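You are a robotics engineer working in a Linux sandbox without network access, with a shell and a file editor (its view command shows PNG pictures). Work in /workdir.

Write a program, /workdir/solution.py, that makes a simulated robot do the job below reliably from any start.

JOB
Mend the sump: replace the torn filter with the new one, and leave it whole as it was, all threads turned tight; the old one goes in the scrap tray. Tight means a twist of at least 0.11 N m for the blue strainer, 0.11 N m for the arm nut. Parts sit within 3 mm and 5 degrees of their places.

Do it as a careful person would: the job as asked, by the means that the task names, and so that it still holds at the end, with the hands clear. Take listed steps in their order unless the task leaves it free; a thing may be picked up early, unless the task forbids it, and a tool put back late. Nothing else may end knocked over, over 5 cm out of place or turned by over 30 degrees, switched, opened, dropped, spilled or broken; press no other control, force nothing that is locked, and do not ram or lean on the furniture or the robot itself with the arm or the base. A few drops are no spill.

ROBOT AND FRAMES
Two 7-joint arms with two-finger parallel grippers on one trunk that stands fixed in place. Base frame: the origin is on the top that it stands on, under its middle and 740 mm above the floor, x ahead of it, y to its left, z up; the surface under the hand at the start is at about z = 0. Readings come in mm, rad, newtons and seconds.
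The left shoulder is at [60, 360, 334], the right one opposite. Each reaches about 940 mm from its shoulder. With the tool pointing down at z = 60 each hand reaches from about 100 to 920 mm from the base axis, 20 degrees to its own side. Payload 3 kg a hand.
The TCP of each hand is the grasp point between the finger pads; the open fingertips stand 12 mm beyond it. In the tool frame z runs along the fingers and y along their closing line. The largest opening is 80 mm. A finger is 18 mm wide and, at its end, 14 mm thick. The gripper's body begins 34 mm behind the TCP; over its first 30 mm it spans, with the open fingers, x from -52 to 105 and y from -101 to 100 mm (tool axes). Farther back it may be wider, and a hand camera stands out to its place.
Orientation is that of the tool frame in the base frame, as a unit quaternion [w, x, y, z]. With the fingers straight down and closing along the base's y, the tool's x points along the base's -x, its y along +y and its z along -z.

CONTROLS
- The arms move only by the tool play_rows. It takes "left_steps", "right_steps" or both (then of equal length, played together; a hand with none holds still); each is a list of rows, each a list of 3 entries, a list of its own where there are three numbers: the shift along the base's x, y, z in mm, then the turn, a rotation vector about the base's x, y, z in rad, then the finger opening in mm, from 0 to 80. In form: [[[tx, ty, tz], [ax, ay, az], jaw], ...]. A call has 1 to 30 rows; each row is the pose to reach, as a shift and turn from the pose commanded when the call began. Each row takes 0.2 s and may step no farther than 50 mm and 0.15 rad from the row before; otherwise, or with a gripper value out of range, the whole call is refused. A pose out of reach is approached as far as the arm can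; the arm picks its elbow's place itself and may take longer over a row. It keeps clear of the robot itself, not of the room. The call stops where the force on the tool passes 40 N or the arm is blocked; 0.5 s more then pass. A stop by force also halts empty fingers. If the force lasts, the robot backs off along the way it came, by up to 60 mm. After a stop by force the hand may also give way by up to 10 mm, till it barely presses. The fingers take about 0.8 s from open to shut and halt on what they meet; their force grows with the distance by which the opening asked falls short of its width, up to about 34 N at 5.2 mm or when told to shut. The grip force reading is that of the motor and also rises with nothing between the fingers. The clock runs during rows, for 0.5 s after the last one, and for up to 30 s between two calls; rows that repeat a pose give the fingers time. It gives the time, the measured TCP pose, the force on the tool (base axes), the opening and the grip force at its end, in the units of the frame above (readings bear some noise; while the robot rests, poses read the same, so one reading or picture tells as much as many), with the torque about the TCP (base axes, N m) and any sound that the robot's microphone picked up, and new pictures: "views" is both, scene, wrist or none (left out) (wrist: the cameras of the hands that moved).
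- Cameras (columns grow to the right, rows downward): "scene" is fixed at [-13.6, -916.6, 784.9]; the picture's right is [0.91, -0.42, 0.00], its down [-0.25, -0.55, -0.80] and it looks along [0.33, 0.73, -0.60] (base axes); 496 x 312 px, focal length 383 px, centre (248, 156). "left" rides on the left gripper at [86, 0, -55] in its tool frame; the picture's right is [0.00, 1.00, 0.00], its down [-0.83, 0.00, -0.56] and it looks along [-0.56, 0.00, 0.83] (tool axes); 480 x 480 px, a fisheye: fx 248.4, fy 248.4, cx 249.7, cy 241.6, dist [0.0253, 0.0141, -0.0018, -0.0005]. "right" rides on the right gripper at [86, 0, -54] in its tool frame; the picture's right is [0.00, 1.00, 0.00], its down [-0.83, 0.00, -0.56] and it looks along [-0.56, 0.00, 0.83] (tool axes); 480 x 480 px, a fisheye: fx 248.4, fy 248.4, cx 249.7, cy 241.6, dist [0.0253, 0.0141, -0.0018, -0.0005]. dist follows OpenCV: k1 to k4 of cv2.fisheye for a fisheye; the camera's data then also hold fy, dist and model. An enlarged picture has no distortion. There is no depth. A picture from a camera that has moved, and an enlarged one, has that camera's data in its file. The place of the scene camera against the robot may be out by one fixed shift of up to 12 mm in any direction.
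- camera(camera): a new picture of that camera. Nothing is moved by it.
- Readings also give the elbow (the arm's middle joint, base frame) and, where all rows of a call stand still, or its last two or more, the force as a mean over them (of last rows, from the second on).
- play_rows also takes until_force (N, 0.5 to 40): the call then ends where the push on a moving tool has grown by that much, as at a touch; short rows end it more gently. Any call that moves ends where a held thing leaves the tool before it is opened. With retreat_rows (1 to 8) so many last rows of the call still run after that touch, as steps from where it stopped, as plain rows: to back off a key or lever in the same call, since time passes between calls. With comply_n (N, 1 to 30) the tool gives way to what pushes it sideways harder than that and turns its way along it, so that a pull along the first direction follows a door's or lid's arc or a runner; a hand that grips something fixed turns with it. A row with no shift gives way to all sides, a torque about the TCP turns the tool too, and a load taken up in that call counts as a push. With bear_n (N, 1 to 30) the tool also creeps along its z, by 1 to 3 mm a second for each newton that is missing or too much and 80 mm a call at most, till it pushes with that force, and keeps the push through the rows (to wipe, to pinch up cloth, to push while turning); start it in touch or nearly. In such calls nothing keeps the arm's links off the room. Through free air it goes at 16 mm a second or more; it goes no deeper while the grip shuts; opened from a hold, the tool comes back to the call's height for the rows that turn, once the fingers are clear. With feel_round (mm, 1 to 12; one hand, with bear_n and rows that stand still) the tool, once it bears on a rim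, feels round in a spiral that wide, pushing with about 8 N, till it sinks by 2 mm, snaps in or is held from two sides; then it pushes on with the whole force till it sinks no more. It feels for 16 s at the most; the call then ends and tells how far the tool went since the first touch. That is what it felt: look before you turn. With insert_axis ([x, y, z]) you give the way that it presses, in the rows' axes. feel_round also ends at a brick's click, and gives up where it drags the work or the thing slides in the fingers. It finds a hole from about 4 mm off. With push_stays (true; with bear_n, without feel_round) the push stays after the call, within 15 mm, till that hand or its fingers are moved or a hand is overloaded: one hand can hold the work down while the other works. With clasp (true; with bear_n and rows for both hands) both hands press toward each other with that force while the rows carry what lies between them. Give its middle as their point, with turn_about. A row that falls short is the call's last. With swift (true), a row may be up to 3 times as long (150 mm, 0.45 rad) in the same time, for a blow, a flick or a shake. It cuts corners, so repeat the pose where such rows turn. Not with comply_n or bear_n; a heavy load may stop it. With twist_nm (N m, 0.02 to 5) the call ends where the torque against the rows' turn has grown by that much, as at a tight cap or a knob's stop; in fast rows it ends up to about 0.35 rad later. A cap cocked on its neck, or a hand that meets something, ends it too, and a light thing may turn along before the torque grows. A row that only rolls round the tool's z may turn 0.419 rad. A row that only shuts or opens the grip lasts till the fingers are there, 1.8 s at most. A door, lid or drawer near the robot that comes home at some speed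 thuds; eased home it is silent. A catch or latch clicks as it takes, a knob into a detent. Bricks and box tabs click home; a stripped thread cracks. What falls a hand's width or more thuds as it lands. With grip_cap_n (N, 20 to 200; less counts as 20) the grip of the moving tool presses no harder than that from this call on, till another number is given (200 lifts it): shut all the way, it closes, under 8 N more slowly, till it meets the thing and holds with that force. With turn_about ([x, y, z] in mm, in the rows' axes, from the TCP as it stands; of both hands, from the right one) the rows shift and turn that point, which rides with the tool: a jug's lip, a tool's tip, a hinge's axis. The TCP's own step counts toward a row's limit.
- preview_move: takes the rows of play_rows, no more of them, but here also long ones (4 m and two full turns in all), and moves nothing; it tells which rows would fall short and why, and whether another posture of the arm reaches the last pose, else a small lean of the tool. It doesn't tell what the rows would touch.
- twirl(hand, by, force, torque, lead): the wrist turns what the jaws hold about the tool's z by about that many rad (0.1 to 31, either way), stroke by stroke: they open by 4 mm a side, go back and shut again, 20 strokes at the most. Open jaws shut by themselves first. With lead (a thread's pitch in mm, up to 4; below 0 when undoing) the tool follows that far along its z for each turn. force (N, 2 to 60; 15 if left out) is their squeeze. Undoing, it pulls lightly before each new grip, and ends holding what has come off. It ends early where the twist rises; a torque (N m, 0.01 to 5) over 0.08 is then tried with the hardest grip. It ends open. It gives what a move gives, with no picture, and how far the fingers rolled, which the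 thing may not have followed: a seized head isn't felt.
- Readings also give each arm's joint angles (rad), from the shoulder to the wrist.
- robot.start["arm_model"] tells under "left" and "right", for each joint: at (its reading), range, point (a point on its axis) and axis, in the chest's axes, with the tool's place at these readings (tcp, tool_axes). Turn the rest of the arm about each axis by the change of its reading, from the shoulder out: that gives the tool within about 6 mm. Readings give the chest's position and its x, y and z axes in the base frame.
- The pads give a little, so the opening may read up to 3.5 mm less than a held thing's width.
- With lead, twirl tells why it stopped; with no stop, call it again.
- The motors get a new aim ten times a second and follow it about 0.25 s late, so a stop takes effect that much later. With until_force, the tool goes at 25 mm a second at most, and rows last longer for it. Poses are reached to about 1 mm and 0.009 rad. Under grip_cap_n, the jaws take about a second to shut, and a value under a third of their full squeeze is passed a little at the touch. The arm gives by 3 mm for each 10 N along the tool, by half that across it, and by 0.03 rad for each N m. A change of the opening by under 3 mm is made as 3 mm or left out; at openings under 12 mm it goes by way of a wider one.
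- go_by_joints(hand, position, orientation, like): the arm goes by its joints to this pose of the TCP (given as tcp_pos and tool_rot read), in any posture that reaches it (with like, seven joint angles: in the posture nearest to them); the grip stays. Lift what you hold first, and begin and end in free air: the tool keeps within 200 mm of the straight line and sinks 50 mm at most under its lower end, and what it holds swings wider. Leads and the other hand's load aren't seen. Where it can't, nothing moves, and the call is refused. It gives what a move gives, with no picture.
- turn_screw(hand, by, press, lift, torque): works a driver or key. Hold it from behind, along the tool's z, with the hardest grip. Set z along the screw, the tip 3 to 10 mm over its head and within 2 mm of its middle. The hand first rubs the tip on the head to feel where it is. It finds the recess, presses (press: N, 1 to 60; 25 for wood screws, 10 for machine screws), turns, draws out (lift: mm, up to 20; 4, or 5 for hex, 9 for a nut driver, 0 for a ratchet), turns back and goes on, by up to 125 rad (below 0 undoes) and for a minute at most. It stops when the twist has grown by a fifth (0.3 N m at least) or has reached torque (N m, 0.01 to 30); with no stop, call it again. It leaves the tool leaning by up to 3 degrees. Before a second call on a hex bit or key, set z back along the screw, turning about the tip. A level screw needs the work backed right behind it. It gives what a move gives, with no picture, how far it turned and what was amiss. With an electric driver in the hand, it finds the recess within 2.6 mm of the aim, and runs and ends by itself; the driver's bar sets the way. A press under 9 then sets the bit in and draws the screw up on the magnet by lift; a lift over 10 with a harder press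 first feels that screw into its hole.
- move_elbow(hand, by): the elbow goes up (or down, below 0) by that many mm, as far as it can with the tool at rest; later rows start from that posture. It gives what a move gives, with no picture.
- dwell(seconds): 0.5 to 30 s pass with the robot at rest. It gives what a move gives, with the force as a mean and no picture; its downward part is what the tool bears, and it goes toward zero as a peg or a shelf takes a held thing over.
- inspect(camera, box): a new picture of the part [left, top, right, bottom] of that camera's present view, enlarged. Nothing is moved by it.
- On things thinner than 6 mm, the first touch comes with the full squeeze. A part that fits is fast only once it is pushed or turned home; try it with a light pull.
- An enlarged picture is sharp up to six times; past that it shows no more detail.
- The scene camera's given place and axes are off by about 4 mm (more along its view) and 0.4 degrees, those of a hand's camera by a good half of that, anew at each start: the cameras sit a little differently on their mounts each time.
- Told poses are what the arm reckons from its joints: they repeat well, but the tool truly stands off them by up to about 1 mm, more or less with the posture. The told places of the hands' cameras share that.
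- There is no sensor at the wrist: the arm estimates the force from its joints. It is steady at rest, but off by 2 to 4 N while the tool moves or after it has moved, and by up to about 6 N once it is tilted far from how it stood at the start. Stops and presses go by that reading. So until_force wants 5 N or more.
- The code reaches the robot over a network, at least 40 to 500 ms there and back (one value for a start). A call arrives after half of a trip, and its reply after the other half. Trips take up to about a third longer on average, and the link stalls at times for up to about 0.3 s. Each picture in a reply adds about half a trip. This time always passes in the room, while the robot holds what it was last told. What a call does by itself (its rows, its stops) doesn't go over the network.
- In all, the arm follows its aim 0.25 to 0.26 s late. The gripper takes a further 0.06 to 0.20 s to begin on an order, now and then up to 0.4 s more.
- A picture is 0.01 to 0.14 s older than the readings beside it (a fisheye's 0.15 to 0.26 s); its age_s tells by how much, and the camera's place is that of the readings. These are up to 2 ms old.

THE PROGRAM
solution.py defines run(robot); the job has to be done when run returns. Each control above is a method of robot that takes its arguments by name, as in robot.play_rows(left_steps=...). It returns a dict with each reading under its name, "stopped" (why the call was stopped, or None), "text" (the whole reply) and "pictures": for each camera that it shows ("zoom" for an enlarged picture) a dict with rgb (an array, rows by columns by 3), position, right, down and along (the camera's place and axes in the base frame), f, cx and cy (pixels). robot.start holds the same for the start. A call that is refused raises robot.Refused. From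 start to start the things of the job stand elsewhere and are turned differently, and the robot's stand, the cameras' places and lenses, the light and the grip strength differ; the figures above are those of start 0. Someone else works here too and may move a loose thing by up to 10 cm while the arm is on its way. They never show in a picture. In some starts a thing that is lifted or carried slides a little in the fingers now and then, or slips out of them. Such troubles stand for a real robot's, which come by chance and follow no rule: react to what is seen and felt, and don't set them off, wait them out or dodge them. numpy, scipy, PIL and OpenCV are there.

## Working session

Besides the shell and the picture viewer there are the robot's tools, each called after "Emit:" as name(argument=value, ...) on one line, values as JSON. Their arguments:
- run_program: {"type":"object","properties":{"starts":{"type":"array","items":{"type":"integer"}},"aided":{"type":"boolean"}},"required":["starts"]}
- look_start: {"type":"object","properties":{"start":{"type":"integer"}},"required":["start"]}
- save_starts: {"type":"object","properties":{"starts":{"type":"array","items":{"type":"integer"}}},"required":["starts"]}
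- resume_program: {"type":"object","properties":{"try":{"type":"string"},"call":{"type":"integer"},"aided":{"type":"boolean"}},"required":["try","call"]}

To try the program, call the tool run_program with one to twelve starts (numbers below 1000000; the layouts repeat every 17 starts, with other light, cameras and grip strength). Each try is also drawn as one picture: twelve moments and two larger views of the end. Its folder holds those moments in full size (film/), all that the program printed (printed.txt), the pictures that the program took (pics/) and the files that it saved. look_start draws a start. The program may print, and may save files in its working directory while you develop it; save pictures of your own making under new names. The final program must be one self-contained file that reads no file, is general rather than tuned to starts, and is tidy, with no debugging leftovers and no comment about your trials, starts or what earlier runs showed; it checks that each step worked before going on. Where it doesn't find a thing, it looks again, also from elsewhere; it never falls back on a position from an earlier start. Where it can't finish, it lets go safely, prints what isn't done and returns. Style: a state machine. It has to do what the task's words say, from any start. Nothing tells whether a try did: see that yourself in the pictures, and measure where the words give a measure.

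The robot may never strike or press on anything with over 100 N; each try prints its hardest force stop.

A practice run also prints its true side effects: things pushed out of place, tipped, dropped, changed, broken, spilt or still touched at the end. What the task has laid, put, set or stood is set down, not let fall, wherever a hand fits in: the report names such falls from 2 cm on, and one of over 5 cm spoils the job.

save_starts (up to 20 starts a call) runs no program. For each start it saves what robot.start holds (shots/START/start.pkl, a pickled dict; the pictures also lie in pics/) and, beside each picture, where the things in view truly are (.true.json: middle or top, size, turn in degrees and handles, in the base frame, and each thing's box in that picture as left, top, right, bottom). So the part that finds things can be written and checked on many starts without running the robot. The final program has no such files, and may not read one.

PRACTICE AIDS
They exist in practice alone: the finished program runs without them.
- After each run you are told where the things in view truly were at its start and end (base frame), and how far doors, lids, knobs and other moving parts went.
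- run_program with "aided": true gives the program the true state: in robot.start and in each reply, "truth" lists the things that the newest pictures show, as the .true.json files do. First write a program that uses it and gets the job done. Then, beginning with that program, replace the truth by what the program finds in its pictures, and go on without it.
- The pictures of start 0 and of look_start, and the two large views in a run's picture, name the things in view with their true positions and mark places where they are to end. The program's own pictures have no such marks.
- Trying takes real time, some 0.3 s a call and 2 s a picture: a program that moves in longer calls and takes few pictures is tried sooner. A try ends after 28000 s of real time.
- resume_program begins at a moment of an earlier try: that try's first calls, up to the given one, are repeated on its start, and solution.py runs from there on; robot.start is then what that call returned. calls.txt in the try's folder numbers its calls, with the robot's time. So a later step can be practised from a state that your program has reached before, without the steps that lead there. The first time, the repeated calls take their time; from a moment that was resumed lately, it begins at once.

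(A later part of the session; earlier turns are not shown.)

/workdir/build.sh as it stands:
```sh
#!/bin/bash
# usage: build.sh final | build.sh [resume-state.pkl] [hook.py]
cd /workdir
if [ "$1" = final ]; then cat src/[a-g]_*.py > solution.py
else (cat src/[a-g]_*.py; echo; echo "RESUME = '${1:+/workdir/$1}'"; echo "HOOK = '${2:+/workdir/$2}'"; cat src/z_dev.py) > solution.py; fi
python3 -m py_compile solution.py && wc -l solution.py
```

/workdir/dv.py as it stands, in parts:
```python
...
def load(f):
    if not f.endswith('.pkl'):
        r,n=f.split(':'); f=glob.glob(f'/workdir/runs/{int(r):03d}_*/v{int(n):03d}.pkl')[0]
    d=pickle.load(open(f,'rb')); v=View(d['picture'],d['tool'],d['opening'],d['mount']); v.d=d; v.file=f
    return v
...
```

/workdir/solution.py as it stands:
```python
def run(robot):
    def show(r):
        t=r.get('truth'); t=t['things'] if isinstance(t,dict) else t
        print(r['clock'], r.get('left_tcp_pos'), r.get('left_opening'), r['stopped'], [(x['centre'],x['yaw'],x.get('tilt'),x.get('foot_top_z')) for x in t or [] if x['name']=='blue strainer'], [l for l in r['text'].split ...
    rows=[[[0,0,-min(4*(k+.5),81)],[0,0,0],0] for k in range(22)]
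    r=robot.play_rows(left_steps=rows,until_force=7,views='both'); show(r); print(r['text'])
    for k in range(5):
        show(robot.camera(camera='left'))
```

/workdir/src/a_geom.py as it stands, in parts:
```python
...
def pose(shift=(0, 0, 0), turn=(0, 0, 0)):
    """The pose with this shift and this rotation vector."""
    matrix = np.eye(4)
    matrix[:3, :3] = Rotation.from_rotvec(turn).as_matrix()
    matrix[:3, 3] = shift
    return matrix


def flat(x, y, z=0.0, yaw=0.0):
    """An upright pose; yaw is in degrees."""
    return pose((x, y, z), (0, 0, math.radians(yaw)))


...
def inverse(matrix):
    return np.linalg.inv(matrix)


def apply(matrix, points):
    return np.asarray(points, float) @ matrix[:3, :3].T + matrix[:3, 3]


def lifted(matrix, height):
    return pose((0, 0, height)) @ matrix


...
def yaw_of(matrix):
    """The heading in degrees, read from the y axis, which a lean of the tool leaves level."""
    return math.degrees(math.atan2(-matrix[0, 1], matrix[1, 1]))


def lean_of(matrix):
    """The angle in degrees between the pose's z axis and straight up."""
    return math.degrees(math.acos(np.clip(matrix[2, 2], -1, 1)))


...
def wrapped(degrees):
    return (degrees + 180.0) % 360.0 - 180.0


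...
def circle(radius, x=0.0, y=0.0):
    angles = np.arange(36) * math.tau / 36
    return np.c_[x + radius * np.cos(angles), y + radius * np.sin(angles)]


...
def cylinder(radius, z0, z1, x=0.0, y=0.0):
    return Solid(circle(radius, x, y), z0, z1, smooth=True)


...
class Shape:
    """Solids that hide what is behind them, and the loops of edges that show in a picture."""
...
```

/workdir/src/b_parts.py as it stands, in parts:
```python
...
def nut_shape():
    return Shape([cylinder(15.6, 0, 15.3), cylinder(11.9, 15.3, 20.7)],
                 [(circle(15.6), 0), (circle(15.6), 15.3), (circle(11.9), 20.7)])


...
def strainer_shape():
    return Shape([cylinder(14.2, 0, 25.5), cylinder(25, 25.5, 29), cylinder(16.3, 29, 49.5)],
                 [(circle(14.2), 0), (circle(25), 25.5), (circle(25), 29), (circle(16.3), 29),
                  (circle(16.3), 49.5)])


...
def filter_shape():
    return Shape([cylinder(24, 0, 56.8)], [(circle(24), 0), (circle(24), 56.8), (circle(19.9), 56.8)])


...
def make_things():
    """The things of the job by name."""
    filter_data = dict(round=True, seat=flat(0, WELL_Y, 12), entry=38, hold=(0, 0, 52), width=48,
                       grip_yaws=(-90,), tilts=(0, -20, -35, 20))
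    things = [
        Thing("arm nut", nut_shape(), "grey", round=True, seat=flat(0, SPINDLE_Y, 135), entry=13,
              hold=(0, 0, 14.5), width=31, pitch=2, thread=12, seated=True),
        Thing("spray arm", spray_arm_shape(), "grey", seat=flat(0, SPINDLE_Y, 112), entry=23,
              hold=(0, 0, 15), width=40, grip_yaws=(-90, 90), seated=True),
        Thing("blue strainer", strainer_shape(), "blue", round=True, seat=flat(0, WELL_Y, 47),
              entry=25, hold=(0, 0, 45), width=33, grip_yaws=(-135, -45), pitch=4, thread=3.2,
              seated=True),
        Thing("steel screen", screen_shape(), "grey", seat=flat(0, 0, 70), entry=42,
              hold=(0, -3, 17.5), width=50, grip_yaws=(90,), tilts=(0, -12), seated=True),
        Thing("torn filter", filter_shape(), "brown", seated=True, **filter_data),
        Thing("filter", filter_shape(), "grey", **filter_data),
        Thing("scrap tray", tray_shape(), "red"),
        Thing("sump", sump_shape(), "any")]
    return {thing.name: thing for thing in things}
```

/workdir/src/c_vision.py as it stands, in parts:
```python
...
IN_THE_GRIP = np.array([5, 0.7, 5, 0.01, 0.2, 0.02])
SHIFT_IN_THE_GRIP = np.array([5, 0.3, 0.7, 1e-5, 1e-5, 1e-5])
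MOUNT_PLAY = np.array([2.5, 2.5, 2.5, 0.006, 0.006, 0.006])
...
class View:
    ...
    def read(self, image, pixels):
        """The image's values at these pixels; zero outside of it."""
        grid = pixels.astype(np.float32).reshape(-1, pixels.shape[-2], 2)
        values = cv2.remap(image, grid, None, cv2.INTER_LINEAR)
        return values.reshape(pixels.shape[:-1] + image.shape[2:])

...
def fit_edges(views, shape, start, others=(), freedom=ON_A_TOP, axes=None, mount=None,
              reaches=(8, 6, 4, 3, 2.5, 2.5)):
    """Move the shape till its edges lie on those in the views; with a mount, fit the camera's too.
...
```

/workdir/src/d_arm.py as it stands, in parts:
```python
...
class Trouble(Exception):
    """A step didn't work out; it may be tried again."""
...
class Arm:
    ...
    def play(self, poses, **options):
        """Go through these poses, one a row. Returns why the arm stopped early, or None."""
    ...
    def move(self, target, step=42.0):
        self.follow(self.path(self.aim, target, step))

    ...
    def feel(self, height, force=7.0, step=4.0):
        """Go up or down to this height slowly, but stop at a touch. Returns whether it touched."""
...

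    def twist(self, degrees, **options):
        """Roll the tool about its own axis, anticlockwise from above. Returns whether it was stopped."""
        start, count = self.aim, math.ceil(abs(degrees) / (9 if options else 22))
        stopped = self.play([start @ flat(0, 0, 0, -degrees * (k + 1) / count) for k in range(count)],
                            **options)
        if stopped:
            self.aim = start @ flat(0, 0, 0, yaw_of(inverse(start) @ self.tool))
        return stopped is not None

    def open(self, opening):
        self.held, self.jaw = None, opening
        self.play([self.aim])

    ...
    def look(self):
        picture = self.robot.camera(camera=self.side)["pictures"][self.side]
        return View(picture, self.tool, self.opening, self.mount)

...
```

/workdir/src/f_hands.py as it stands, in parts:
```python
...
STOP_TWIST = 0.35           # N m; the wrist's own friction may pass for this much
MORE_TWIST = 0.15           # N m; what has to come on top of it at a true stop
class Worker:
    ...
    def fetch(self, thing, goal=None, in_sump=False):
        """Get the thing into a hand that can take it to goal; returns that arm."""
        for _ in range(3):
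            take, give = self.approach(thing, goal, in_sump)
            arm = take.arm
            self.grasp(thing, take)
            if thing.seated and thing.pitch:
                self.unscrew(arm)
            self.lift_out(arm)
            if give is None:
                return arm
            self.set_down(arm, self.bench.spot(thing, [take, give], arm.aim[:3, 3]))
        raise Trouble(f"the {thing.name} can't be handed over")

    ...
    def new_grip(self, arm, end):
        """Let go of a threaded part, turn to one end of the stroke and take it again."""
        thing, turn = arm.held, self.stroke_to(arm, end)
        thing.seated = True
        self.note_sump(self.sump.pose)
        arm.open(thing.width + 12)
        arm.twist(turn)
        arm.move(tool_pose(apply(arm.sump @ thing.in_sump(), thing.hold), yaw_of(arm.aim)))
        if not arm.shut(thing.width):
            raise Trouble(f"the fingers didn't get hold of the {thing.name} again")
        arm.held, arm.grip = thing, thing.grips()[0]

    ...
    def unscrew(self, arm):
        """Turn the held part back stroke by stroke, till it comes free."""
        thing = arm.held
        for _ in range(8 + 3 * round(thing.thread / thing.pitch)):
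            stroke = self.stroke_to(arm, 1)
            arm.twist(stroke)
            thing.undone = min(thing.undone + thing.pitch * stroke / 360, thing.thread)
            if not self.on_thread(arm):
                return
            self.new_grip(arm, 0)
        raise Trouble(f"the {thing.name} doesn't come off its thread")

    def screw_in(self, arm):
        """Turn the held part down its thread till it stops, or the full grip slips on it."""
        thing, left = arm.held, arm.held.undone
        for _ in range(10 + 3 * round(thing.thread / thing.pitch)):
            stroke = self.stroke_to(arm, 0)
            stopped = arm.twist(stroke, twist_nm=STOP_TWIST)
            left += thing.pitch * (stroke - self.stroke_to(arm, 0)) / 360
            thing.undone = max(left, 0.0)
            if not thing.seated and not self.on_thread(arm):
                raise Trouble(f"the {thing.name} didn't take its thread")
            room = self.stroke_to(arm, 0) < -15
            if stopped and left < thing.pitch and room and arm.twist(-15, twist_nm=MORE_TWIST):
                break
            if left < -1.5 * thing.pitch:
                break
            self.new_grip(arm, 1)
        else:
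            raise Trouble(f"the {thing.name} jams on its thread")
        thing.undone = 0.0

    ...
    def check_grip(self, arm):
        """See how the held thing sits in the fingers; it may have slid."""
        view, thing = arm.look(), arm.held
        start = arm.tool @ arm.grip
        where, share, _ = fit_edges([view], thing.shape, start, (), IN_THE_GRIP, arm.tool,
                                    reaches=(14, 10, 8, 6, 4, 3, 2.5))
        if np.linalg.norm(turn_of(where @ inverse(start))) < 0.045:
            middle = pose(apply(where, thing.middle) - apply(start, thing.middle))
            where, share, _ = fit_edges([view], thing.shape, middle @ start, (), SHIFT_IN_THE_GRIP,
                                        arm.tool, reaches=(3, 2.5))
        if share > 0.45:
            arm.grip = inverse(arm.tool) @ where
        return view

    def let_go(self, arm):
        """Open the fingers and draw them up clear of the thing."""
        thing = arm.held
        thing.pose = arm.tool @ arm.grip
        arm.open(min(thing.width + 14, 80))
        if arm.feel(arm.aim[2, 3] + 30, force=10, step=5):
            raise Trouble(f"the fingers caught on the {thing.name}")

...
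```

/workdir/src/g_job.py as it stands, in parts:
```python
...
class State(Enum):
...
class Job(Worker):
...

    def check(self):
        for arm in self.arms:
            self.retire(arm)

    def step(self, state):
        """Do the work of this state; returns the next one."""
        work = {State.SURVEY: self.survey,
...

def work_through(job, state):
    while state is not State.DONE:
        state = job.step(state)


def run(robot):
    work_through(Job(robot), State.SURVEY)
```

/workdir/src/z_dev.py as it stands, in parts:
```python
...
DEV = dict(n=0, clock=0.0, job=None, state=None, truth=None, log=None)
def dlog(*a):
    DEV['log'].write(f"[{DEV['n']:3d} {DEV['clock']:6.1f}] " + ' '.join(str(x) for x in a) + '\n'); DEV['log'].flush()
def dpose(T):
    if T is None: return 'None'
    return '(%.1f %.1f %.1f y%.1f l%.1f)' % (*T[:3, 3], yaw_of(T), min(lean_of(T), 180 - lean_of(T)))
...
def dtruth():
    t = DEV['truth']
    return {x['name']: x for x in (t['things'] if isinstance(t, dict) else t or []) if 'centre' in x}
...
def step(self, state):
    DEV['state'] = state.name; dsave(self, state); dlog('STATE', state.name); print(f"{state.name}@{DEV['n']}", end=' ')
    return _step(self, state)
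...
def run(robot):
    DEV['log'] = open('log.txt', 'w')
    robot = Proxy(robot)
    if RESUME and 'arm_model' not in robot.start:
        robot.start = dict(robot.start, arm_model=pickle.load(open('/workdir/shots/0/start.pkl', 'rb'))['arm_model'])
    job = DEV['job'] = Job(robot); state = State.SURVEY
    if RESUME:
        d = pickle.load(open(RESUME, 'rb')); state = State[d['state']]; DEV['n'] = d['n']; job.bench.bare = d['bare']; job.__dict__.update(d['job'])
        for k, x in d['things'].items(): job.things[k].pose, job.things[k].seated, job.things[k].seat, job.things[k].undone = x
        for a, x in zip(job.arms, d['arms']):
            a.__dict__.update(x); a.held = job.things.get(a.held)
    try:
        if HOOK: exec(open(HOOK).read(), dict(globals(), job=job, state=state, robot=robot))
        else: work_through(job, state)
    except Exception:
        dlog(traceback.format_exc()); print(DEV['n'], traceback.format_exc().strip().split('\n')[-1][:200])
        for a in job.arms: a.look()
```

View /tmp/m.png

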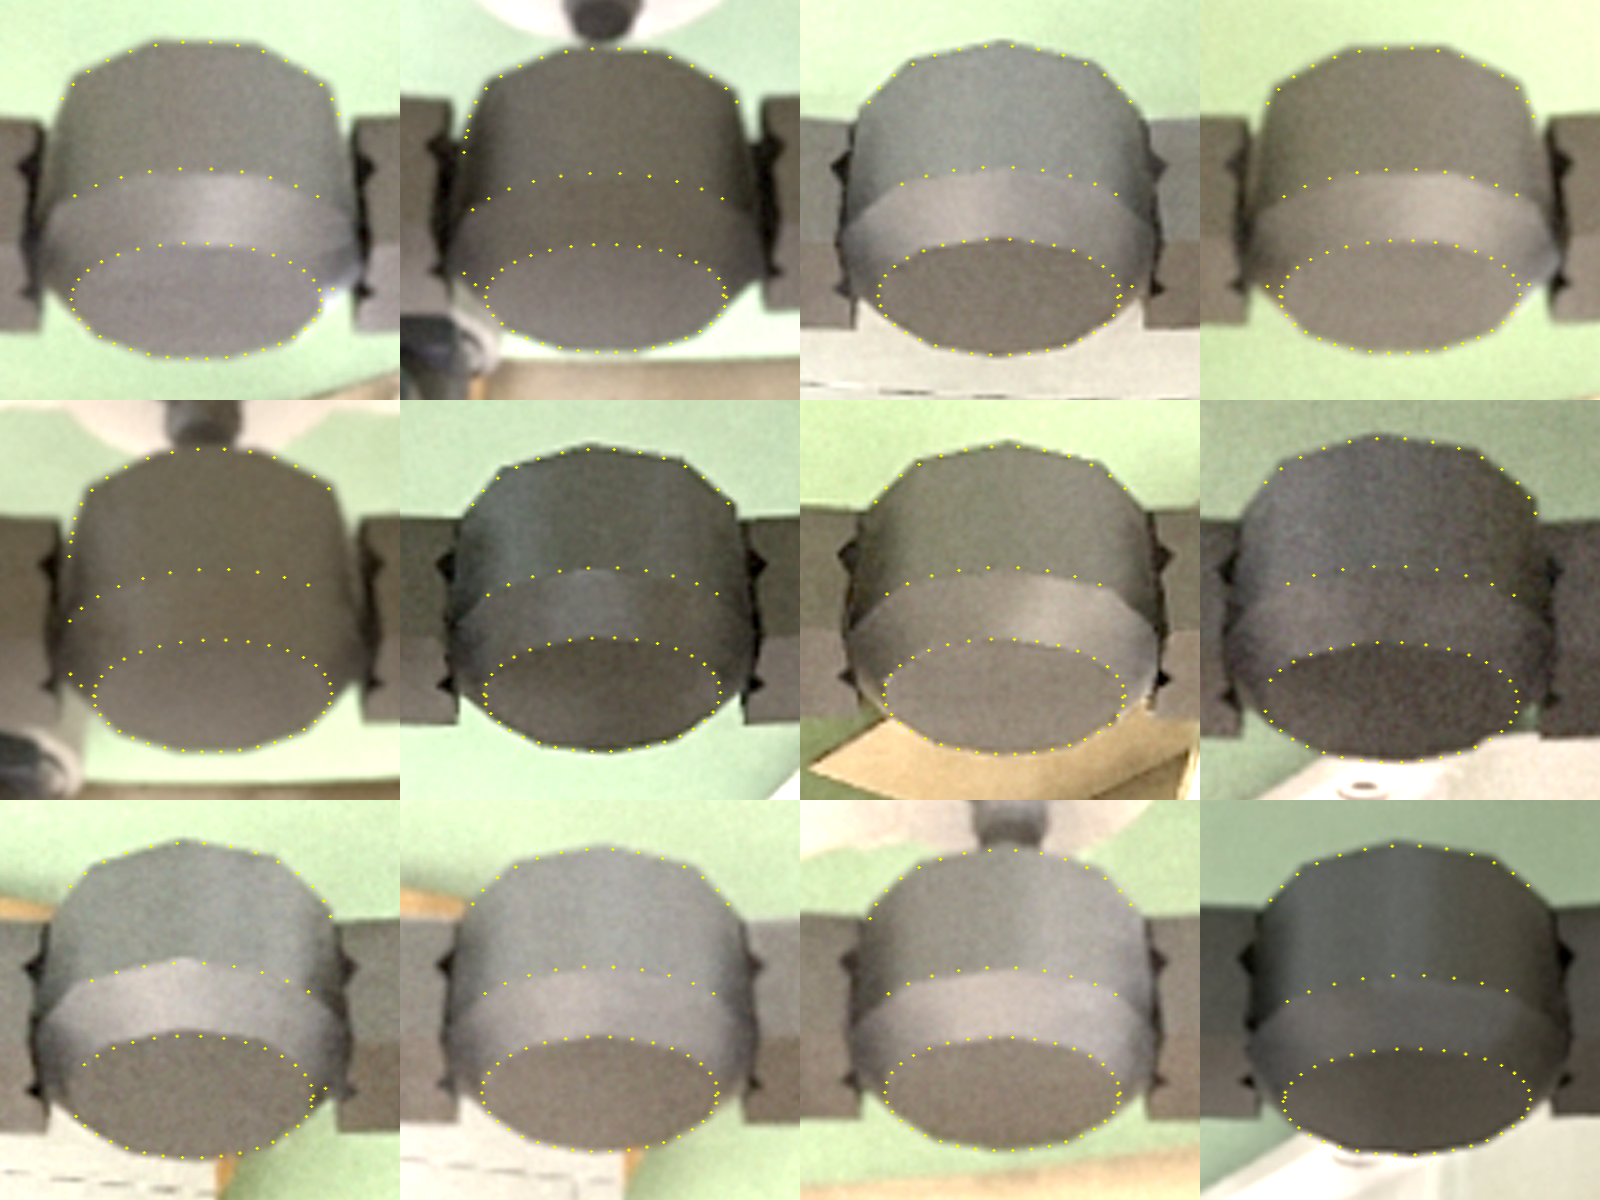

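```bash
cd /workdir && python3 - <<'E'
import re
def sub(f,a,b,n=1):
    s=open(f).read(); assert s.count(a)>=1,(f,a); open(f,'w').write(s.replace(a,b) if n==0 else s.replace(a,b,n))
sub('src/b_parts.py','''    return Shape([cylinder(15.6, 0, 15.3), cylinder(11.9, 15.3, 20.7)],
                 [(circle(15.6), 0), (circle(15.6), 15.3), (circle(11.9), 20.7)])''','''    return Shape([cylinder(15.35, 0, 15.1), cylinder(11.7, 15.1, 20.6)],
                 [(circle(15.35), 0), (circle(15.35), 15.1), (circle(11.7), 20.6)])''')
sub('src/b_parts.py','filter_shape(), "brown"','filter_shape(), "any"')
sub('src/c_vision.py','SHIFT_IN_THE_GRIP = np.array([5, 0.3, 0.7, 1e-5, 1e-5, 1e-5])','SHIFT_IN_THE_GRIP = np.array([5, 0.3, 5, 1e-5, 1e-5, 1e-5])\nLEVEL_IN_THE_GRIP = np.array([5, 0.3, 1e-3, 1e-5, 1e-5, 1e-5])')
sub('src/d_arm.py','''    def twist(self, degrees, **options):
        """Roll the tool about its own axis, anticlockwise from above. Returns whether it was stopped."""
        start, count = self.aim, math.ceil(abs(degrees) / (9 if options else 22))
        stopped = self.play([start @ flat(0, 0, 0, -degrees * (k + 1) / count) for k in range(count)],
                            **options)
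        if stopped:
            self.aim = start @ flat(0, 0, 0, yaw_of(inverse(start) @ self.tool))
        return stopped is not None
''','''    def spin(self, degrees):
        """Roll the tool briskly about its own axis, anticlockwise from above."""
        start, count = self.aim, math.ceil(abs(degrees) / 22)
        stopped = self.play([start @ flat(0, 0, 0, -degrees * (k + 1) / count) for k in range(count)])
        if stopped:
            raise Trouble(f"the {self.side} wrist stopped turning: {stopped}")

    def screw(self, degrees, axis, pitch, torque):
        """Follow a thread about an upright axis. Returns whether that much torque stopped it."""
        start, count = self.aim, math.ceil(abs(degrees) / 8.4)

        def turned(angle):
            return pose(axis) @ flat(0, 0, pitch * angle / 360, angle) @ pose(-axis) @ start

        stopped = self.play([turned(degrees * (k + 1) / count) for k in range(count)], twist_nm=torque)
        if stopped:
            self.aim = turned(np.clip(degrees / 2 + wrapped(yaw_of(self.tool) - yaw_of(start) - degrees / 2),
                                      *sorted((0, degrees))))
        return stopped is not None
''')
sub('src/f_hands.py','arm.twist(turn)','arm.spin(turn)')
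sub('src/f_hands.py','            arm.twist(stroke)\n','            arm.spin(stroke)\n')
sub('src/f_hands.py','''        thing, left = arm.held, arm.held.undone
''','''        thing, left = arm.held, arm.held.undone
        axis = apply(arm.sump, thing.seat[:3, 3])
''')
sub('src/f_hands.py','stopped = arm.twist(stroke, twist_nm=STOP_TWIST)','stopped = arm.screw(stroke, axis, thing.pitch, STOP_TWIST)')
sub('src/f_hands.py','arm.twist(-15, twist_nm=MORE_TWIST)','arm.screw(-15, axis, 0, MORE_TWIST)')
sub('src/f_hands.py','''            middle = pose(apply(where, thing.middle) - apply(start, thing.middle))
            where, share, _ = fit_edges([view], thing.shape, middle @ start, (), SHIFT_IN_THE_GRIP,
                                        arm.tool, reaches=(3, 2.5))
''','''            shift = apply(where, thing.middle) - apply(start, thing.middle)
            sunk = abs(shift[2]) > 1.8
            where, share, _ = fit_edges([view], thing.shape, pose(shift * [1, 1, sunk]) @ start, (),
                                        SHIFT_IN_THE_GRIP if sunk else LEVEL_IN_THE_GRIP, arm.tool,
                                        reaches=(4, 3, 2.5))
''')
sub('src/f_hands.py','''        for _ in range(3):
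            take, give = self.approach''','''        for arm in self.arms:
            if arm.held is thing:
                return arm
        for _ in range(3):
            take, give = self.approach''')
sub('src/g_job.py','''def work_through(job, state):
    while state is not State.DONE:
        state = job.step(state)
''','''def work_through(job, state):
    troubles = 0
    while state is not State.DONE:
        try:
            state, troubles = job.step(state), 0
        except Dropped:
            raise
        except Trouble as trouble:
            print(trouble)
            troubles += 1
            if troubles > 3:
                raise
            job.recover()
''')
sub('src/g_job.py','''    def check(self):''','''    def recover(self):
        for arm in self.arms:
            if arm.held and arm.held.seated:
                self.let_go(arm)
            if arm.aim[2, 3] < 200:
                if not arm.held:
                    arm.open(min(max(arm.opening + 10, 50), 80))
                arm.feel(arm.aim[2, 3] + 40, force=15, step=5)

    def check(self):''')
sub('src/z_dev.py','''        for a in job.arms: a.look()''','''        for a in job.arms:
            if a.held and a.opening < 10:
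                nm = a.held.name; a.held = None; a.jaw = 80; at = a.tool; robot.dwell(seconds=2); a.move(lifted(a.aim, max(0, 260 - a.aim[2, 3]))); a.look(); t = dtruth().get(nm, {})
                print('DROP', nm, 'at', dpose(at), 'now', t.get('centre'), t.get('yaw'), t.get('tilt'))''')
sub('src/z_dev.py',"dlog('STATE', state.name); print(f\"{state.name}@{DEV['n']}\", end=' ')","dlog('STATE', state.name)")
sub('src/z_dev.py',"    try:\n        if HOOK:","    globals()['print'] = lambda *a, **k: (dlog('PRINT', *a), __import__('builtins').print(f\"@{DEV['n']} {DEV['state']}:\", *a, **k))\n    try:\n        if HOOK:")
E
./build.sh && cat > t1.py <<'E'
from dv import *
T=make_things()
R={}
for f in sorted(glob.glob('runs/01[5-8]*/v*.pkl')):
    d=pickle.load(open(f,'rb'))
    if d['who']!='check_grip': continue
    v=load(f); th=T[d['held']]; start=v.tool@d['grip']
    where, share, _ = fit_edges([v], th.shape, start, (), IN_THE_GRIP, v.tool, reaches=(14, 10, 8, 6, 4, 3, 2.5))
    t=d['truth'][th.name]; mid=[0,0,t['size'][2]/2]
    inv=inverse(v.tool)[:3,:3]
    e1=inv@(apply(where,mid)-t['centre'])
    shift = apply(where, th.middle) - apply(start, th.middle); sunk=abs(shift[2])>1.8
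    w2,s2,_=fit_edges([v], th.shape, pose(shift * [1, 1, sunk]) @ start, (), SHIFT_IN_THE_GRIP if sunk else LEVEL_IN_THE_GRIP, v.tool, reaches=(4, 3, 2.5))
    e2=inv@(apply(w2,mid)-t['centre']); e0=inv@(apply(start,mid)-t['centre'])
    R.setdefault(th.name,[]).append(np.r_[e0,e1,e2,share,sunk,lean_of(where)-t.get('tilt',0)])
for k,r in R.items():
    r=np.array(r); print(k,len(r)); print(' mean',np.round(r.mean(0),1)); print(' std ',np.round(r.std(0),1)); print(' max ',np.round(abs(r).max(0),1))
E
python3 t1.py
```

```text
1467 solution.py
arm nut 13
 mean [ 0.4 -0.1  0.1  0.2 -0.   0.4  0.6 -0.1  0.1  0.8  0.   0.5]
 std  [0.8 0.5 0.4 0.6 0.6 0.4 0.5 0.6 0.4 0.  0.  0.5]
 max  [2.6 0.9 0.7 1.3 1.2 1.  1.2 1.3 0.7 0.9 0.  1.2]
spray arm 13
 mean [ 0.3  0.1 -0.3  1.   0.1 -0.2  1.2  0.2 -0.3  0.9  0.   0.6]
 std  [1.2 0.5 0.7 1.1 1.  0.7 1.6 1.  0.7 0.  0.  0.5]
 max  [3.  1.  1.7 2.3 2.5 1.1 3.5 2.6 1.7 0.9 0.  1.2]
blue strainer 14
 mean [ 0.2 -0.1 -0.1 -1.2 -0.1  1.3 -0.6 -0.1  0.6  0.7  0.3  1.5]
 std  [1.  0.4 1.  0.7 0.6 0.5 0.9 0.7 0.8 0.1 0.5 0.7]
 max  [2.3 0.9 3.3 2.1 1.6 2.  1.8 1.7 2.1 0.8 1.  2.6]
steel screen 13
 mean [-0.  -0.1 -0.1  0.  -0.1 -0.2 -0.1 -0.2  0.1  0.8  0.1  0.3]
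 std  [1.4 0.7 0.9 1.2 1.1 0.4 1.1 1.1 0.6 0.  0.3 0.3]
 max  [3.2 1.7 2.4 2.5 1.8 0.7 2.6 2.2 1.2 0.9 1.  0.8]
torn filter 12
 mean [-0.1 -0.  -0.1 -0.5 -0.   0.8 -0.2 -0.1  0.4  0.8  0.2  1. ]
 std  [1.  0.6 0.6 1.  1.  0.5 1.  1.  0.7 0.1 0.4 1.2]
 max  [2.3 1.2 1.4 2.6 1.9 1.9 2.3 1.9 1.9 1.  1.  3. ]
filter 8
 mean [ 0.4  0.  -0.1  0.2  0.2  0.7  0.6  0.2  0.1  0.8  0.   0.7]
 std  [0.7 0.3 0.4 0.5 0.5 0.4 0.6 0.5 0.6 0.1 0.  0.4]
 max  [1.5 0.6 0.6 1.1 0.9 1.  1.7 1.  1.5 0.9 0.  1.2]
```

```bash
cd /workdir && python3 - <<'E'
def sub(f,a,b,n=1):
    s=open(f).read(); assert s.count(a)>=1,(f,a); open(f,'w').write(s.replace(a,b) if n==0 else s.replace(a,b,n))
sub('src/b_parts.py','''    return Shape([cylinder(14.2, 0, 25.5), cylinder(25, 25.5, 29), cylinder(16.3, 29, 49.5)],
                 [(circle(14.2), 0), (circle(25), 25.5), (circle(25), 29), (circle(16.3), 29),
                  (circle(16.3), 49.5)])''','''    return Shape([cylinder(14, 0, 25.6), cylinder(24.7, 25.6, 29), cylinder(16.1, 29, 49.3)],
                 [(circle(14), 0), (circle(24.7), 25.6), (circle(24.7), 29), (circle(16.1), 29),
                  (circle(16.1), 49.3)])''')
sub('src/f_hands.py','''        if share > 0.45:
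            arm.grip = inverse(arm.tool) @ where
''','''        if share > 0.45:
            grip = inverse(arm.tool) @ where
            grip[1, 3] -= apply(grip, thing.hold)[1]
            arm.grip = grip
''')
E
./build.sh && python3 t1.py | grep -A3 strainer
```

```text
1469 solution.py
blue strainer 14
 mean [ 0.2 -0.1 -0.1 -0.3 -0.   0.6  0.2 -0.   0.2  0.7  0.1  1.8]
 std  [1.  0.4 1.  0.7 0.6 0.5 0.8 0.6 0.4 0.1 0.3 0.8]
 max  [2.3 0.9 3.3 1.2 1.6 1.4 1.2 1.6 0.9 0.8 1.  2.7]
```

Emit:
run_program(starts=[20,21,22,23,24,25,26,27,28,29,30,31], aided=true)

```text
start 20: the program ran to its end; ended at 599 s after 355 calls; force stops 0; side effects: none; picture: runs/020_start20/film.png
truly, at the start (base frame, mm): filter middle [245.0, -350.0, 29.0], turned 87.0 degrees; steel screen middle [370.0, -150.0, 81.0], turned -90.0 degrees; spray arm middle [370.0, -195.0, 123.0], turned -90.0 degrees; blue strainer middle [370.0, -110.0, 72.0], turned -90.0 degrees; arm nut middle [370.0, -195.0, 146.0], turned -90.0 degrees; scrap tray top [523.0, -362.0, 4.0], turned -125.0 degrees; sump leaflet middle [586.0, 138.0, 133.0], turned -90.0 degrees
truly, at the end (base frame, mm): steel screen middle [370.0, -151.0, 81.0], turned -90.0 degrees; spray arm middle [281.0, 80.0, 11.0], turned -9.0 degrees; blue strainer middle [370.0, -110.0, 72.0], turned -8.0 degrees; arm nut middle [200.0, -140.0, 11.0], turned -118.0 degrees; torn filter middle [521.0, -373.0, 33.0], turned 176.0 degrees; scrap tray top [523.0, -362.0, 4.0], turned -125.0 degrees; sump leaflet middle [586.0, 138.0, 133.0], turned -90.0 degrees
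@352 ARM_ON: 352 <run_path>.Dropped: the spray arm left the left hand
@355 ARM_ON: DROP spray arm at (279.9 80.0 102.6 y-14.8 l0.4) now [281.0, 80.0, 11.0] -9.0 0

start 21: the program ran to its end; ended at 908 s after 444 calls; force stops 0; side effects: none; picture: runs/020_start21/film.png
truly, at the start (base frame, mm): filter middle [279.0, -256.0, 29.0], turned -67.0 degrees; steel screen middle [320.0, -50.0, 81.0], turned -90.0 degrees; spray arm middle [320.0, -95.0, 123.0], turned -90.0 degrees; blue strainer middle [320.0, -10.0, 72.0], turned -90.0 degrees; arm nut middle [320.0, -95.0, 146.0], turned -90.0 degrees; scrap tray top [506.0, -351.0, 4.0], turned -92.0 degrees; sump leaflet middle [582.0, 182.0, 133.0], turned -87.0 degrees; scrap tray middle [506.0, -351.0, 14.0], turned -92.0 degrees
truly, at the end (base frame, mm): steel screen middle [320.0, -50.0, 81.0], turned -90.0 degrees; spray arm middle [320.0, -94.0, 123.0], turned -90.0 degrees; blue strainer middle [320.0, -10.0, 72.0], turned -96.0 degrees; arm nut middle [320.0, -95.0, 146.0], turned 3.0 degrees; torn filter middle [510.0, -352.0, 33.0], turned -119.0 degrees; scrap tray top [506.0, -351.0, 4.0], turned -92.0 degrees

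start 22: the program ran to its end; ended at 823 s after 449 calls; force stops 0; side effects: none; picture: runs/020_start22/film.png
truly, at the start (base frame, mm): filter middle [416.0, -254.0, 29.0], turned 156.0 degrees; steel screen middle [320.0, -50.0, 81.0], turned -90.0 degrees; spray arm middle [320.0, -95.0, 123.0], turned -90.0 degrees; blue strainer middle [320.0, -10.0, 72.0], turned -90.0 degrees; arm nut middle [320.0, -95.0, 146.0], turned -90.0 degrees; scrap tray top [298.0, -420.0, 4.0], turned -121.0 degrees; sump leaflet middle [585.0, 210.0, 133.0], turned -88.0 degrees
truly, at the end (base frame, mm): steel screen middle [320.0, -50.0, 81.0], turned -90.0 degrees; spray arm middle [320.0, -94.0, 123.0], turned -90.0 degrees; blue strainer middle [320.0, -10.0, 72.0], turned -6.0 degrees; arm nut middle [320.0, -95.0, 146.0], turned 1.0 degrees; torn filter middle [301.0, -422.0, 33.0], turned -117.0 degrees; scrap tray top [298.0, -420.0, 4.0], turned -121.0 degrees

start 23: the program ran to its end; ended at 72 s after 62 calls; force stops 0; side effects: none; picture: runs/020_start23/film.png
truly, at the start (base frame, mm): filter middle [254.0, -283.0, 29.0], turned -134.0 degrees; steel screen middle [320.0, -50.0, 81.0], turned -90.0 degrees; spray arm middle [320.0, -95.0, 123.0], turned -90.0 degrees; blue strainer middle [320.0, -10.0, 72.0], turned -90.0 degrees; arm nut middle [320.0, -95.0, 146.0], turned -90.0 degrees; scrap tray top [407.0, -386.0, 4.0], turned -61.0 degrees; sump leaflet middle [526.0, 269.0, 133.0], turned -91.0 degrees; scrap tray middle [407.0, -386.0, 14.0], turned -61.0 degrees
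truly, at the end (base frame, mm): filter middle [254.0, -283.0, 29.0], turned -134.0 degrees; steel screen middle [320.0, -50.0, 81.0], turned -90.0 degrees; spray arm middle [320.0, -95.0, 123.0], turned -90.0 degrees; blue strainer middle [320.0, -10.0, 72.0], turned -90.0 degrees; arm nut middle [320.0, -95.0, 146.0], turned -90.0 degrees; scrap tray top [407.0, -386.0, 4.0], turned -61.0 degrees; scrap tray middle [407.0, -386.0, 14.0], turned -61.0 degrees
@17 SURVEY: the sump doesn't look as it should
@32 SURVEY: the sump doesn't look as it should
@47 SURVEY: the sump doesn't look as it should
@62 SURVEY: the sump doesn't look as it should
@62 SURVEY: 62 <run_path>.Trouble: the sump doesn't look as it should

start 24: the program ran to its end; ended at 248 s after 156 calls; force stops 0; side effects: dw arm is still touched; dw nut is still touched; picture: runs/020_start24/film.png
truly, at the start (base frame, mm): filter middle [235.0, -485.0, 29.0], turned 67.0 degrees; steel screen middle [370.0, -200.0, 81.0], turned -90.0 degrees; spray arm middle [370.0, -245.0, 123.0], turned -90.0 degrees; blue strainer middle [370.0, -160.0, 72.0], turned -90.0 degrees; arm nut middle [370.0, -245.0, 146.0], turned -90.0 degrees; scrap tray top [479.0, -492.0, 4.0], turned -106.0 degrees; sump leaflet middle [577.0, 149.0, 133.0], turned -72.0 degrees; scrap tray middle [479.0, -492.0, 14.0], turned -106.0 degrees
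truly, at the end (base frame, mm): filter middle [235.0, -485.0, 29.0], turned 67.0 degrees; steel screen middle [370.0, -200.0, 81.0], turned -90.0 degrees; spray arm middle [371.0, -245.0, 123.0], turned -89.0 degrees; blue strainer middle [370.0, -160.0, 72.0], turned -90.0 degrees; arm nut middle [353.0, -247.0, 149.0], turned -93.0 degrees; scrap tray top [479.0, -492.0, 4.0], turned -106.0 degrees; scrap tray middle [479.0, -492.0, 14.0], turned -106.0 degrees; sump leaflet middle [577.0, 149.0, 133.0], turned -72.0 degrees
@137 ARM_OFF: the fingers met something on their way down to the spray arm
@143 ARM_OFF: the fingers met something on their way down to the spray arm
@149 ARM_OFF: the fingers met something on their way down to the spray arm
@156 ARM_OFF: the fingers didn't get hold of the spray arm
@156 ARM_OFF: 156 <run_path>.Trouble: the fingers didn't get hold of the spray arm

start 25: the program ran to its end; ended at 371 s after 223 calls; force stops 0; side effects: none; picture: runs/020_start25/film.png
truly, at the start (base frame, mm): filter middle [266.0, -239.0, 29.0], turned 58.0 degrees; steel screen middle [320.0, -50.0, 81.0], turned -90.0 degrees; spray arm middle [320.0, -95.0, 123.0], turned -90.0 degrees; blue strainer middle [320.0, -10.0, 72.0], turned -90.0 degrees; arm nut middle [320.0, -95.0, 146.0], turned -90.0 degrees; scrap tray top [404.0, -423.0, 4.0], turned -67.0 degrees; sump leaflet middle [536.0, 243.0, 133.0], turned -92.0 degrees; scrap tray middle [404.0, -423.0, 14.0], turned -67.0 degrees
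truly, at the end (base frame, mm): filter middle [266.0, -239.0, 29.0], turned 58.0 degrees; steel screen middle [300.0, 241.0, 11.0], turned -90.0 degrees; spray arm middle [580.0, -239.0, 11.0], turned -105.0 degrees; blue strainer middle [160.0, -122.0, 25.0], turned -169.0 degrees; arm nut middle [460.0, -240.0, 11.0], turned -119.0 degrees; torn filter middle [320.0, -10.0, 41.0], turned -90.0 degrees; scrap tray top [404.0, -423.0, 4.0], turned -67.0 degrees
@211 SCRAP: the right arm stopped on its way: out of reach
@215 SCRAP: there is no clear way for the right hand
@219 SCRAP: there is no clear way for the right hand
@223 SCRAP: there is no clear way for the right hand
@223 SCRAP: 223 <run_path>.Trouble: there is no clear way for the right hand

start 26: the program ran to its end; ended at 801 s after 458 calls; force stops 0; side effects: none; picture: runs/020_start26/film.png
truly, at the start (base frame, mm): filter middle [307.0, -406.0, 29.0], turned 92.0 degrees; steel screen middle [320.0, -50.0, 81.0], turned -90.0 degrees; spray arm middle [320.0, -95.0, 123.0], turned -90.0 degrees; blue strainer middle [320.0, -10.0, 72.0], turned -90.0 degrees; arm nut middle [320.0, -95.0, 146.0], turned -90.0 degrees; scrap tray top [478.0, -289.0, 4.0], turned -94.0 degrees; sump leaflet middle [550.0, 148.0, 133.0], turned -84.0 degrees; scrap tray middle [478.0, -289.0, 14.0], turned -94.0 degrees
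truly, at the end (base frame, mm): steel screen middle [321.0, -50.0, 81.0], turned -90.0 degrees; spray arm middle [321.0, -95.0, 123.0], turned -90.0 degrees; blue strainer middle [320.0, -10.0, 72.0], turned -96.0 degrees; arm nut middle [320.0, -95.0, 146.0], turned -177.0 degrees; torn filter middle [483.0, -293.0, 33.0], turned 7.0 degrees; scrap tray top [478.0, -289.0, 4.0], turned -94.0 degrees

start 27: the program ran to its end; ended at 804 s after 447 calls; force stops 0; side effects: none; picture: runs/020_start27/film.png
truly, at the start (base frame, mm): filter middle [418.0, -462.0, 29.0], turned 138.0 degrees; steel screen middle [370.0, -100.0, 81.0], turned -90.0 degrees; spray arm middle [370.0, -145.0, 123.0], turned -90.0 degrees; blue strainer middle [370.0, -60.0, 72.0], turned -90.0 degrees; arm nut middle [370.0, -145.0, 146.0], turned -90.0 degrees; scrap tray top [346.0, -325.0, 4.0], turned 63.0 degrees; scrap tray middle [346.0, -325.0, 14.0], turned 63.0 degrees; sump leaflet middle [609.0, 208.0, 133.0], turned -92.0 degrees
truly, at the end (base frame, mm): steel screen middle [370.0, -100.0, 81.0], turned -90.0 degrees; spray arm middle [370.0, -145.0, 123.0], turned -90.0 degrees; blue strainer middle [370.0, -60.0, 72.0], turned -6.0 degrees; arm nut middle [370.0, -145.0, 146.0], turned 12.0 degrees; torn filter middle [347.0, -331.0, 33.0], turned -112.0 degrees; scrap tray top [346.0, -325.0, 4.0], turned 63.0 degrees

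start 28: the program ran to its end; ended at 939 s after 446 calls; force stops 0; side effects: none; picture: runs/020_start28/film.png
truly, at the start (base frame, mm): filter middle [80.0, -187.0, 29.0], turned -116.0 degrees; steel screen middle [320.0, -50.0, 81.0], turned -90.0 degrees; spray arm middle [320.0, -95.0, 123.0], turned -90.0 degrees; blue strainer middle [320.0, -10.0, 72.0], turned -90.0 degrees; arm nut middle [320.0, -95.0, 146.0], turned -90.0 degrees; scrap tray top [391.0, -289.0, 4.0], turned 62.0 degrees; sump leaflet middle [513.0, 285.0, 133.0], turned -86.0 degrees; scrap tray middle [391.0, -289.0, 14.0], turned 62.0 degrees
truly, at the end (base frame, mm): steel screen middle [320.0, -50.0, 81.0], turned -90.0 degrees; spray arm middle [320.0, -95.0, 123.0], turned -90.0 degrees; blue strainer middle [320.0, -10.0, 72.0], turned -6.0 degrees; arm nut middle [320.0, -95.0, 146.0], turned -34.0 degrees; torn filter middle [390.0, -294.0, 33.0], turned -108.0 degrees; scrap tray top [391.0, -289.0, 4.0], turned 62.0 degrees

start 29: the program ran to its end; ended at 544 s after 305 calls; force stops 0; side effects: none; picture: runs/020_start29/film.png
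truly, at the start (base frame, mm): filter middle [136.0, -113.0, 29.0], turned 167.0 degrees; steel screen middle [320.0, -50.0, 81.0], turned -90.0 degrees; spray arm middle [320.0, -95.0, 123.0], turned -90.0 degrees; blue strainer middle [320.0, -10.0, 72.0], turned -90.0 degrees; arm nut middle [320.0, -95.0, 146.0], turned -90.0 degrees; scrap tray top [256.0, -371.0, 4.0], turned -87.0 degrees; sump leaflet middle [548.0, 231.0, 133.0], turned -86.0 degrees; scrap tray middle [256.0, -371.0, 14.0], turned -87.0 degrees
truly, at the end (base frame, mm): filter middle [319.0, -10.0, 41.0], turned 167.0 degrees; spray arm middle [560.0, -260.0, 11.0], turned -120.0 degrees; blue strainer middle [358.0, 181.0, 25.0], turned -165.0 degrees; arm nut middle [460.0, -241.0, 11.0], turned -113.0 degrees; torn filter middle [258.0, -371.0, 33.0], turned -135.0 degrees; scrap tray top [256.0, -371.0, 4.0], turned -87.0 degrees
@245 FILTER_IN: the filter doesn't go into its seat
@254 FILTER_IN: the filter doesn't go into its seat
@293 STRAINER_IN: the right arm stopped on its way: out of reach
@297 STRAINER_IN: there is no clear way for the right hand
@301 STRAINER_IN: there is no clear way for the right hand
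@305 STRAINER_IN: there is no clear way for the right hand
@305 STRAINER_IN: 305 <run_path>.Trouble: there is no clear way for the right hand

start 30: the program ran to its end; ended at 789 s after 454 calls; force stops 1, the hardest at 45 N; side effects: none; picture: runs/020_start30/film.png
truly, at the start (base frame, mm): filter middle [192.0, -229.0, 29.0], turned 29.0 degrees; steel screen middle [370.0, -200.0, 81.0], turned -90.0 degrees; spray arm middle [370.0, -245.0, 123.0], turned -90.0 degrees; blue strainer middle [370.0, -160.0, 72.0], turned -90.0 degrees; arm nut middle [370.0, -245.0, 146.0], turned -90.0 degrees; scrap tray top [302.0, -497.0, 4.0], turned 158.0 degrees; scrap tray middle [302.0, -497.0, 14.0], turned 158.0 degrees; sump leaflet middle [602.0, 72.0, 133.0], turned -98.0 degrees
truly, at the end (base frame, mm): steel screen middle [371.0, -200.0, 81.0], turned -90.0 degrees; spray arm middle [370.0, -244.0, 123.0], turned -90.0 degrees; blue strainer middle [370.0, -160.0, 72.0], turned -96.0 degrees; arm nut middle [370.0, -245.0, 146.0], turned 7.0 degrees; torn filter middle [303.0, -498.0, 33.0], turned 154.0 degrees; scrap tray top [302.0, -497.0, 4.0], turned 158.0 degrees
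@178 SCREEN_OUT: the right arm stopped on its way: stopped in row 26 (right hand): the force on the tool passed its limit at 45 N (the readings are from after the stop); the commanded pose is now the measured one

start 31: the program ran to its end; ended at 286 s after 183 calls; force stops 0; side effects: none; picture: runs/020_start31/film.png
truly, at the start (base frame, mm): filter middle [316.0, -443.0, 29.0], turned 9.0 degrees; steel screen middle [320.0, -250.0, 81.0], turned -90.0 degrees; spray arm middle [320.0, -295.0, 123.0], turned -90.0 degrees; blue strainer middle [320.0, -210.0, 72.0], turned -90.0 degrees; arm nut middle [320.0, -295.0, 146.0], turned -90.0 degrees; scrap tray top [176.0, -617.0, 4.0], turned 42.0 degrees; sump leaflet middle [579.0, -5.0, 133.0], turned -89.0 degrees
truly, at the end (base frame, mm): filter middle [316.0, -443.0, 29.0], turned 9.0 degrees; steel screen middle [320.0, -250.0, 81.0], turned -90.0 degrees; spray arm middle [341.0, 140.0, 11.0], turned -60.0 degrees; blue strainer middle [400.0, 260.0, 25.0], turned 164.0 degrees; arm nut middle [202.0, -39.0, 11.0], turned -92.0 degrees; torn filter middle [320.0, -210.0, 41.0], turned -90.0 degrees; scrap tray top [176.0, -617.0, 4.0], turned 42.0 degrees; sump leaflet middle [579.0, -5.0, 133.0], turned -89.0 degrees; scrap tray middle [176.0, -617.0, 14.0], turned 42.0 degrees
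@183 SCREEN_OUT: 183 <run_path>.Dropped: the steel screen left the right hand
```

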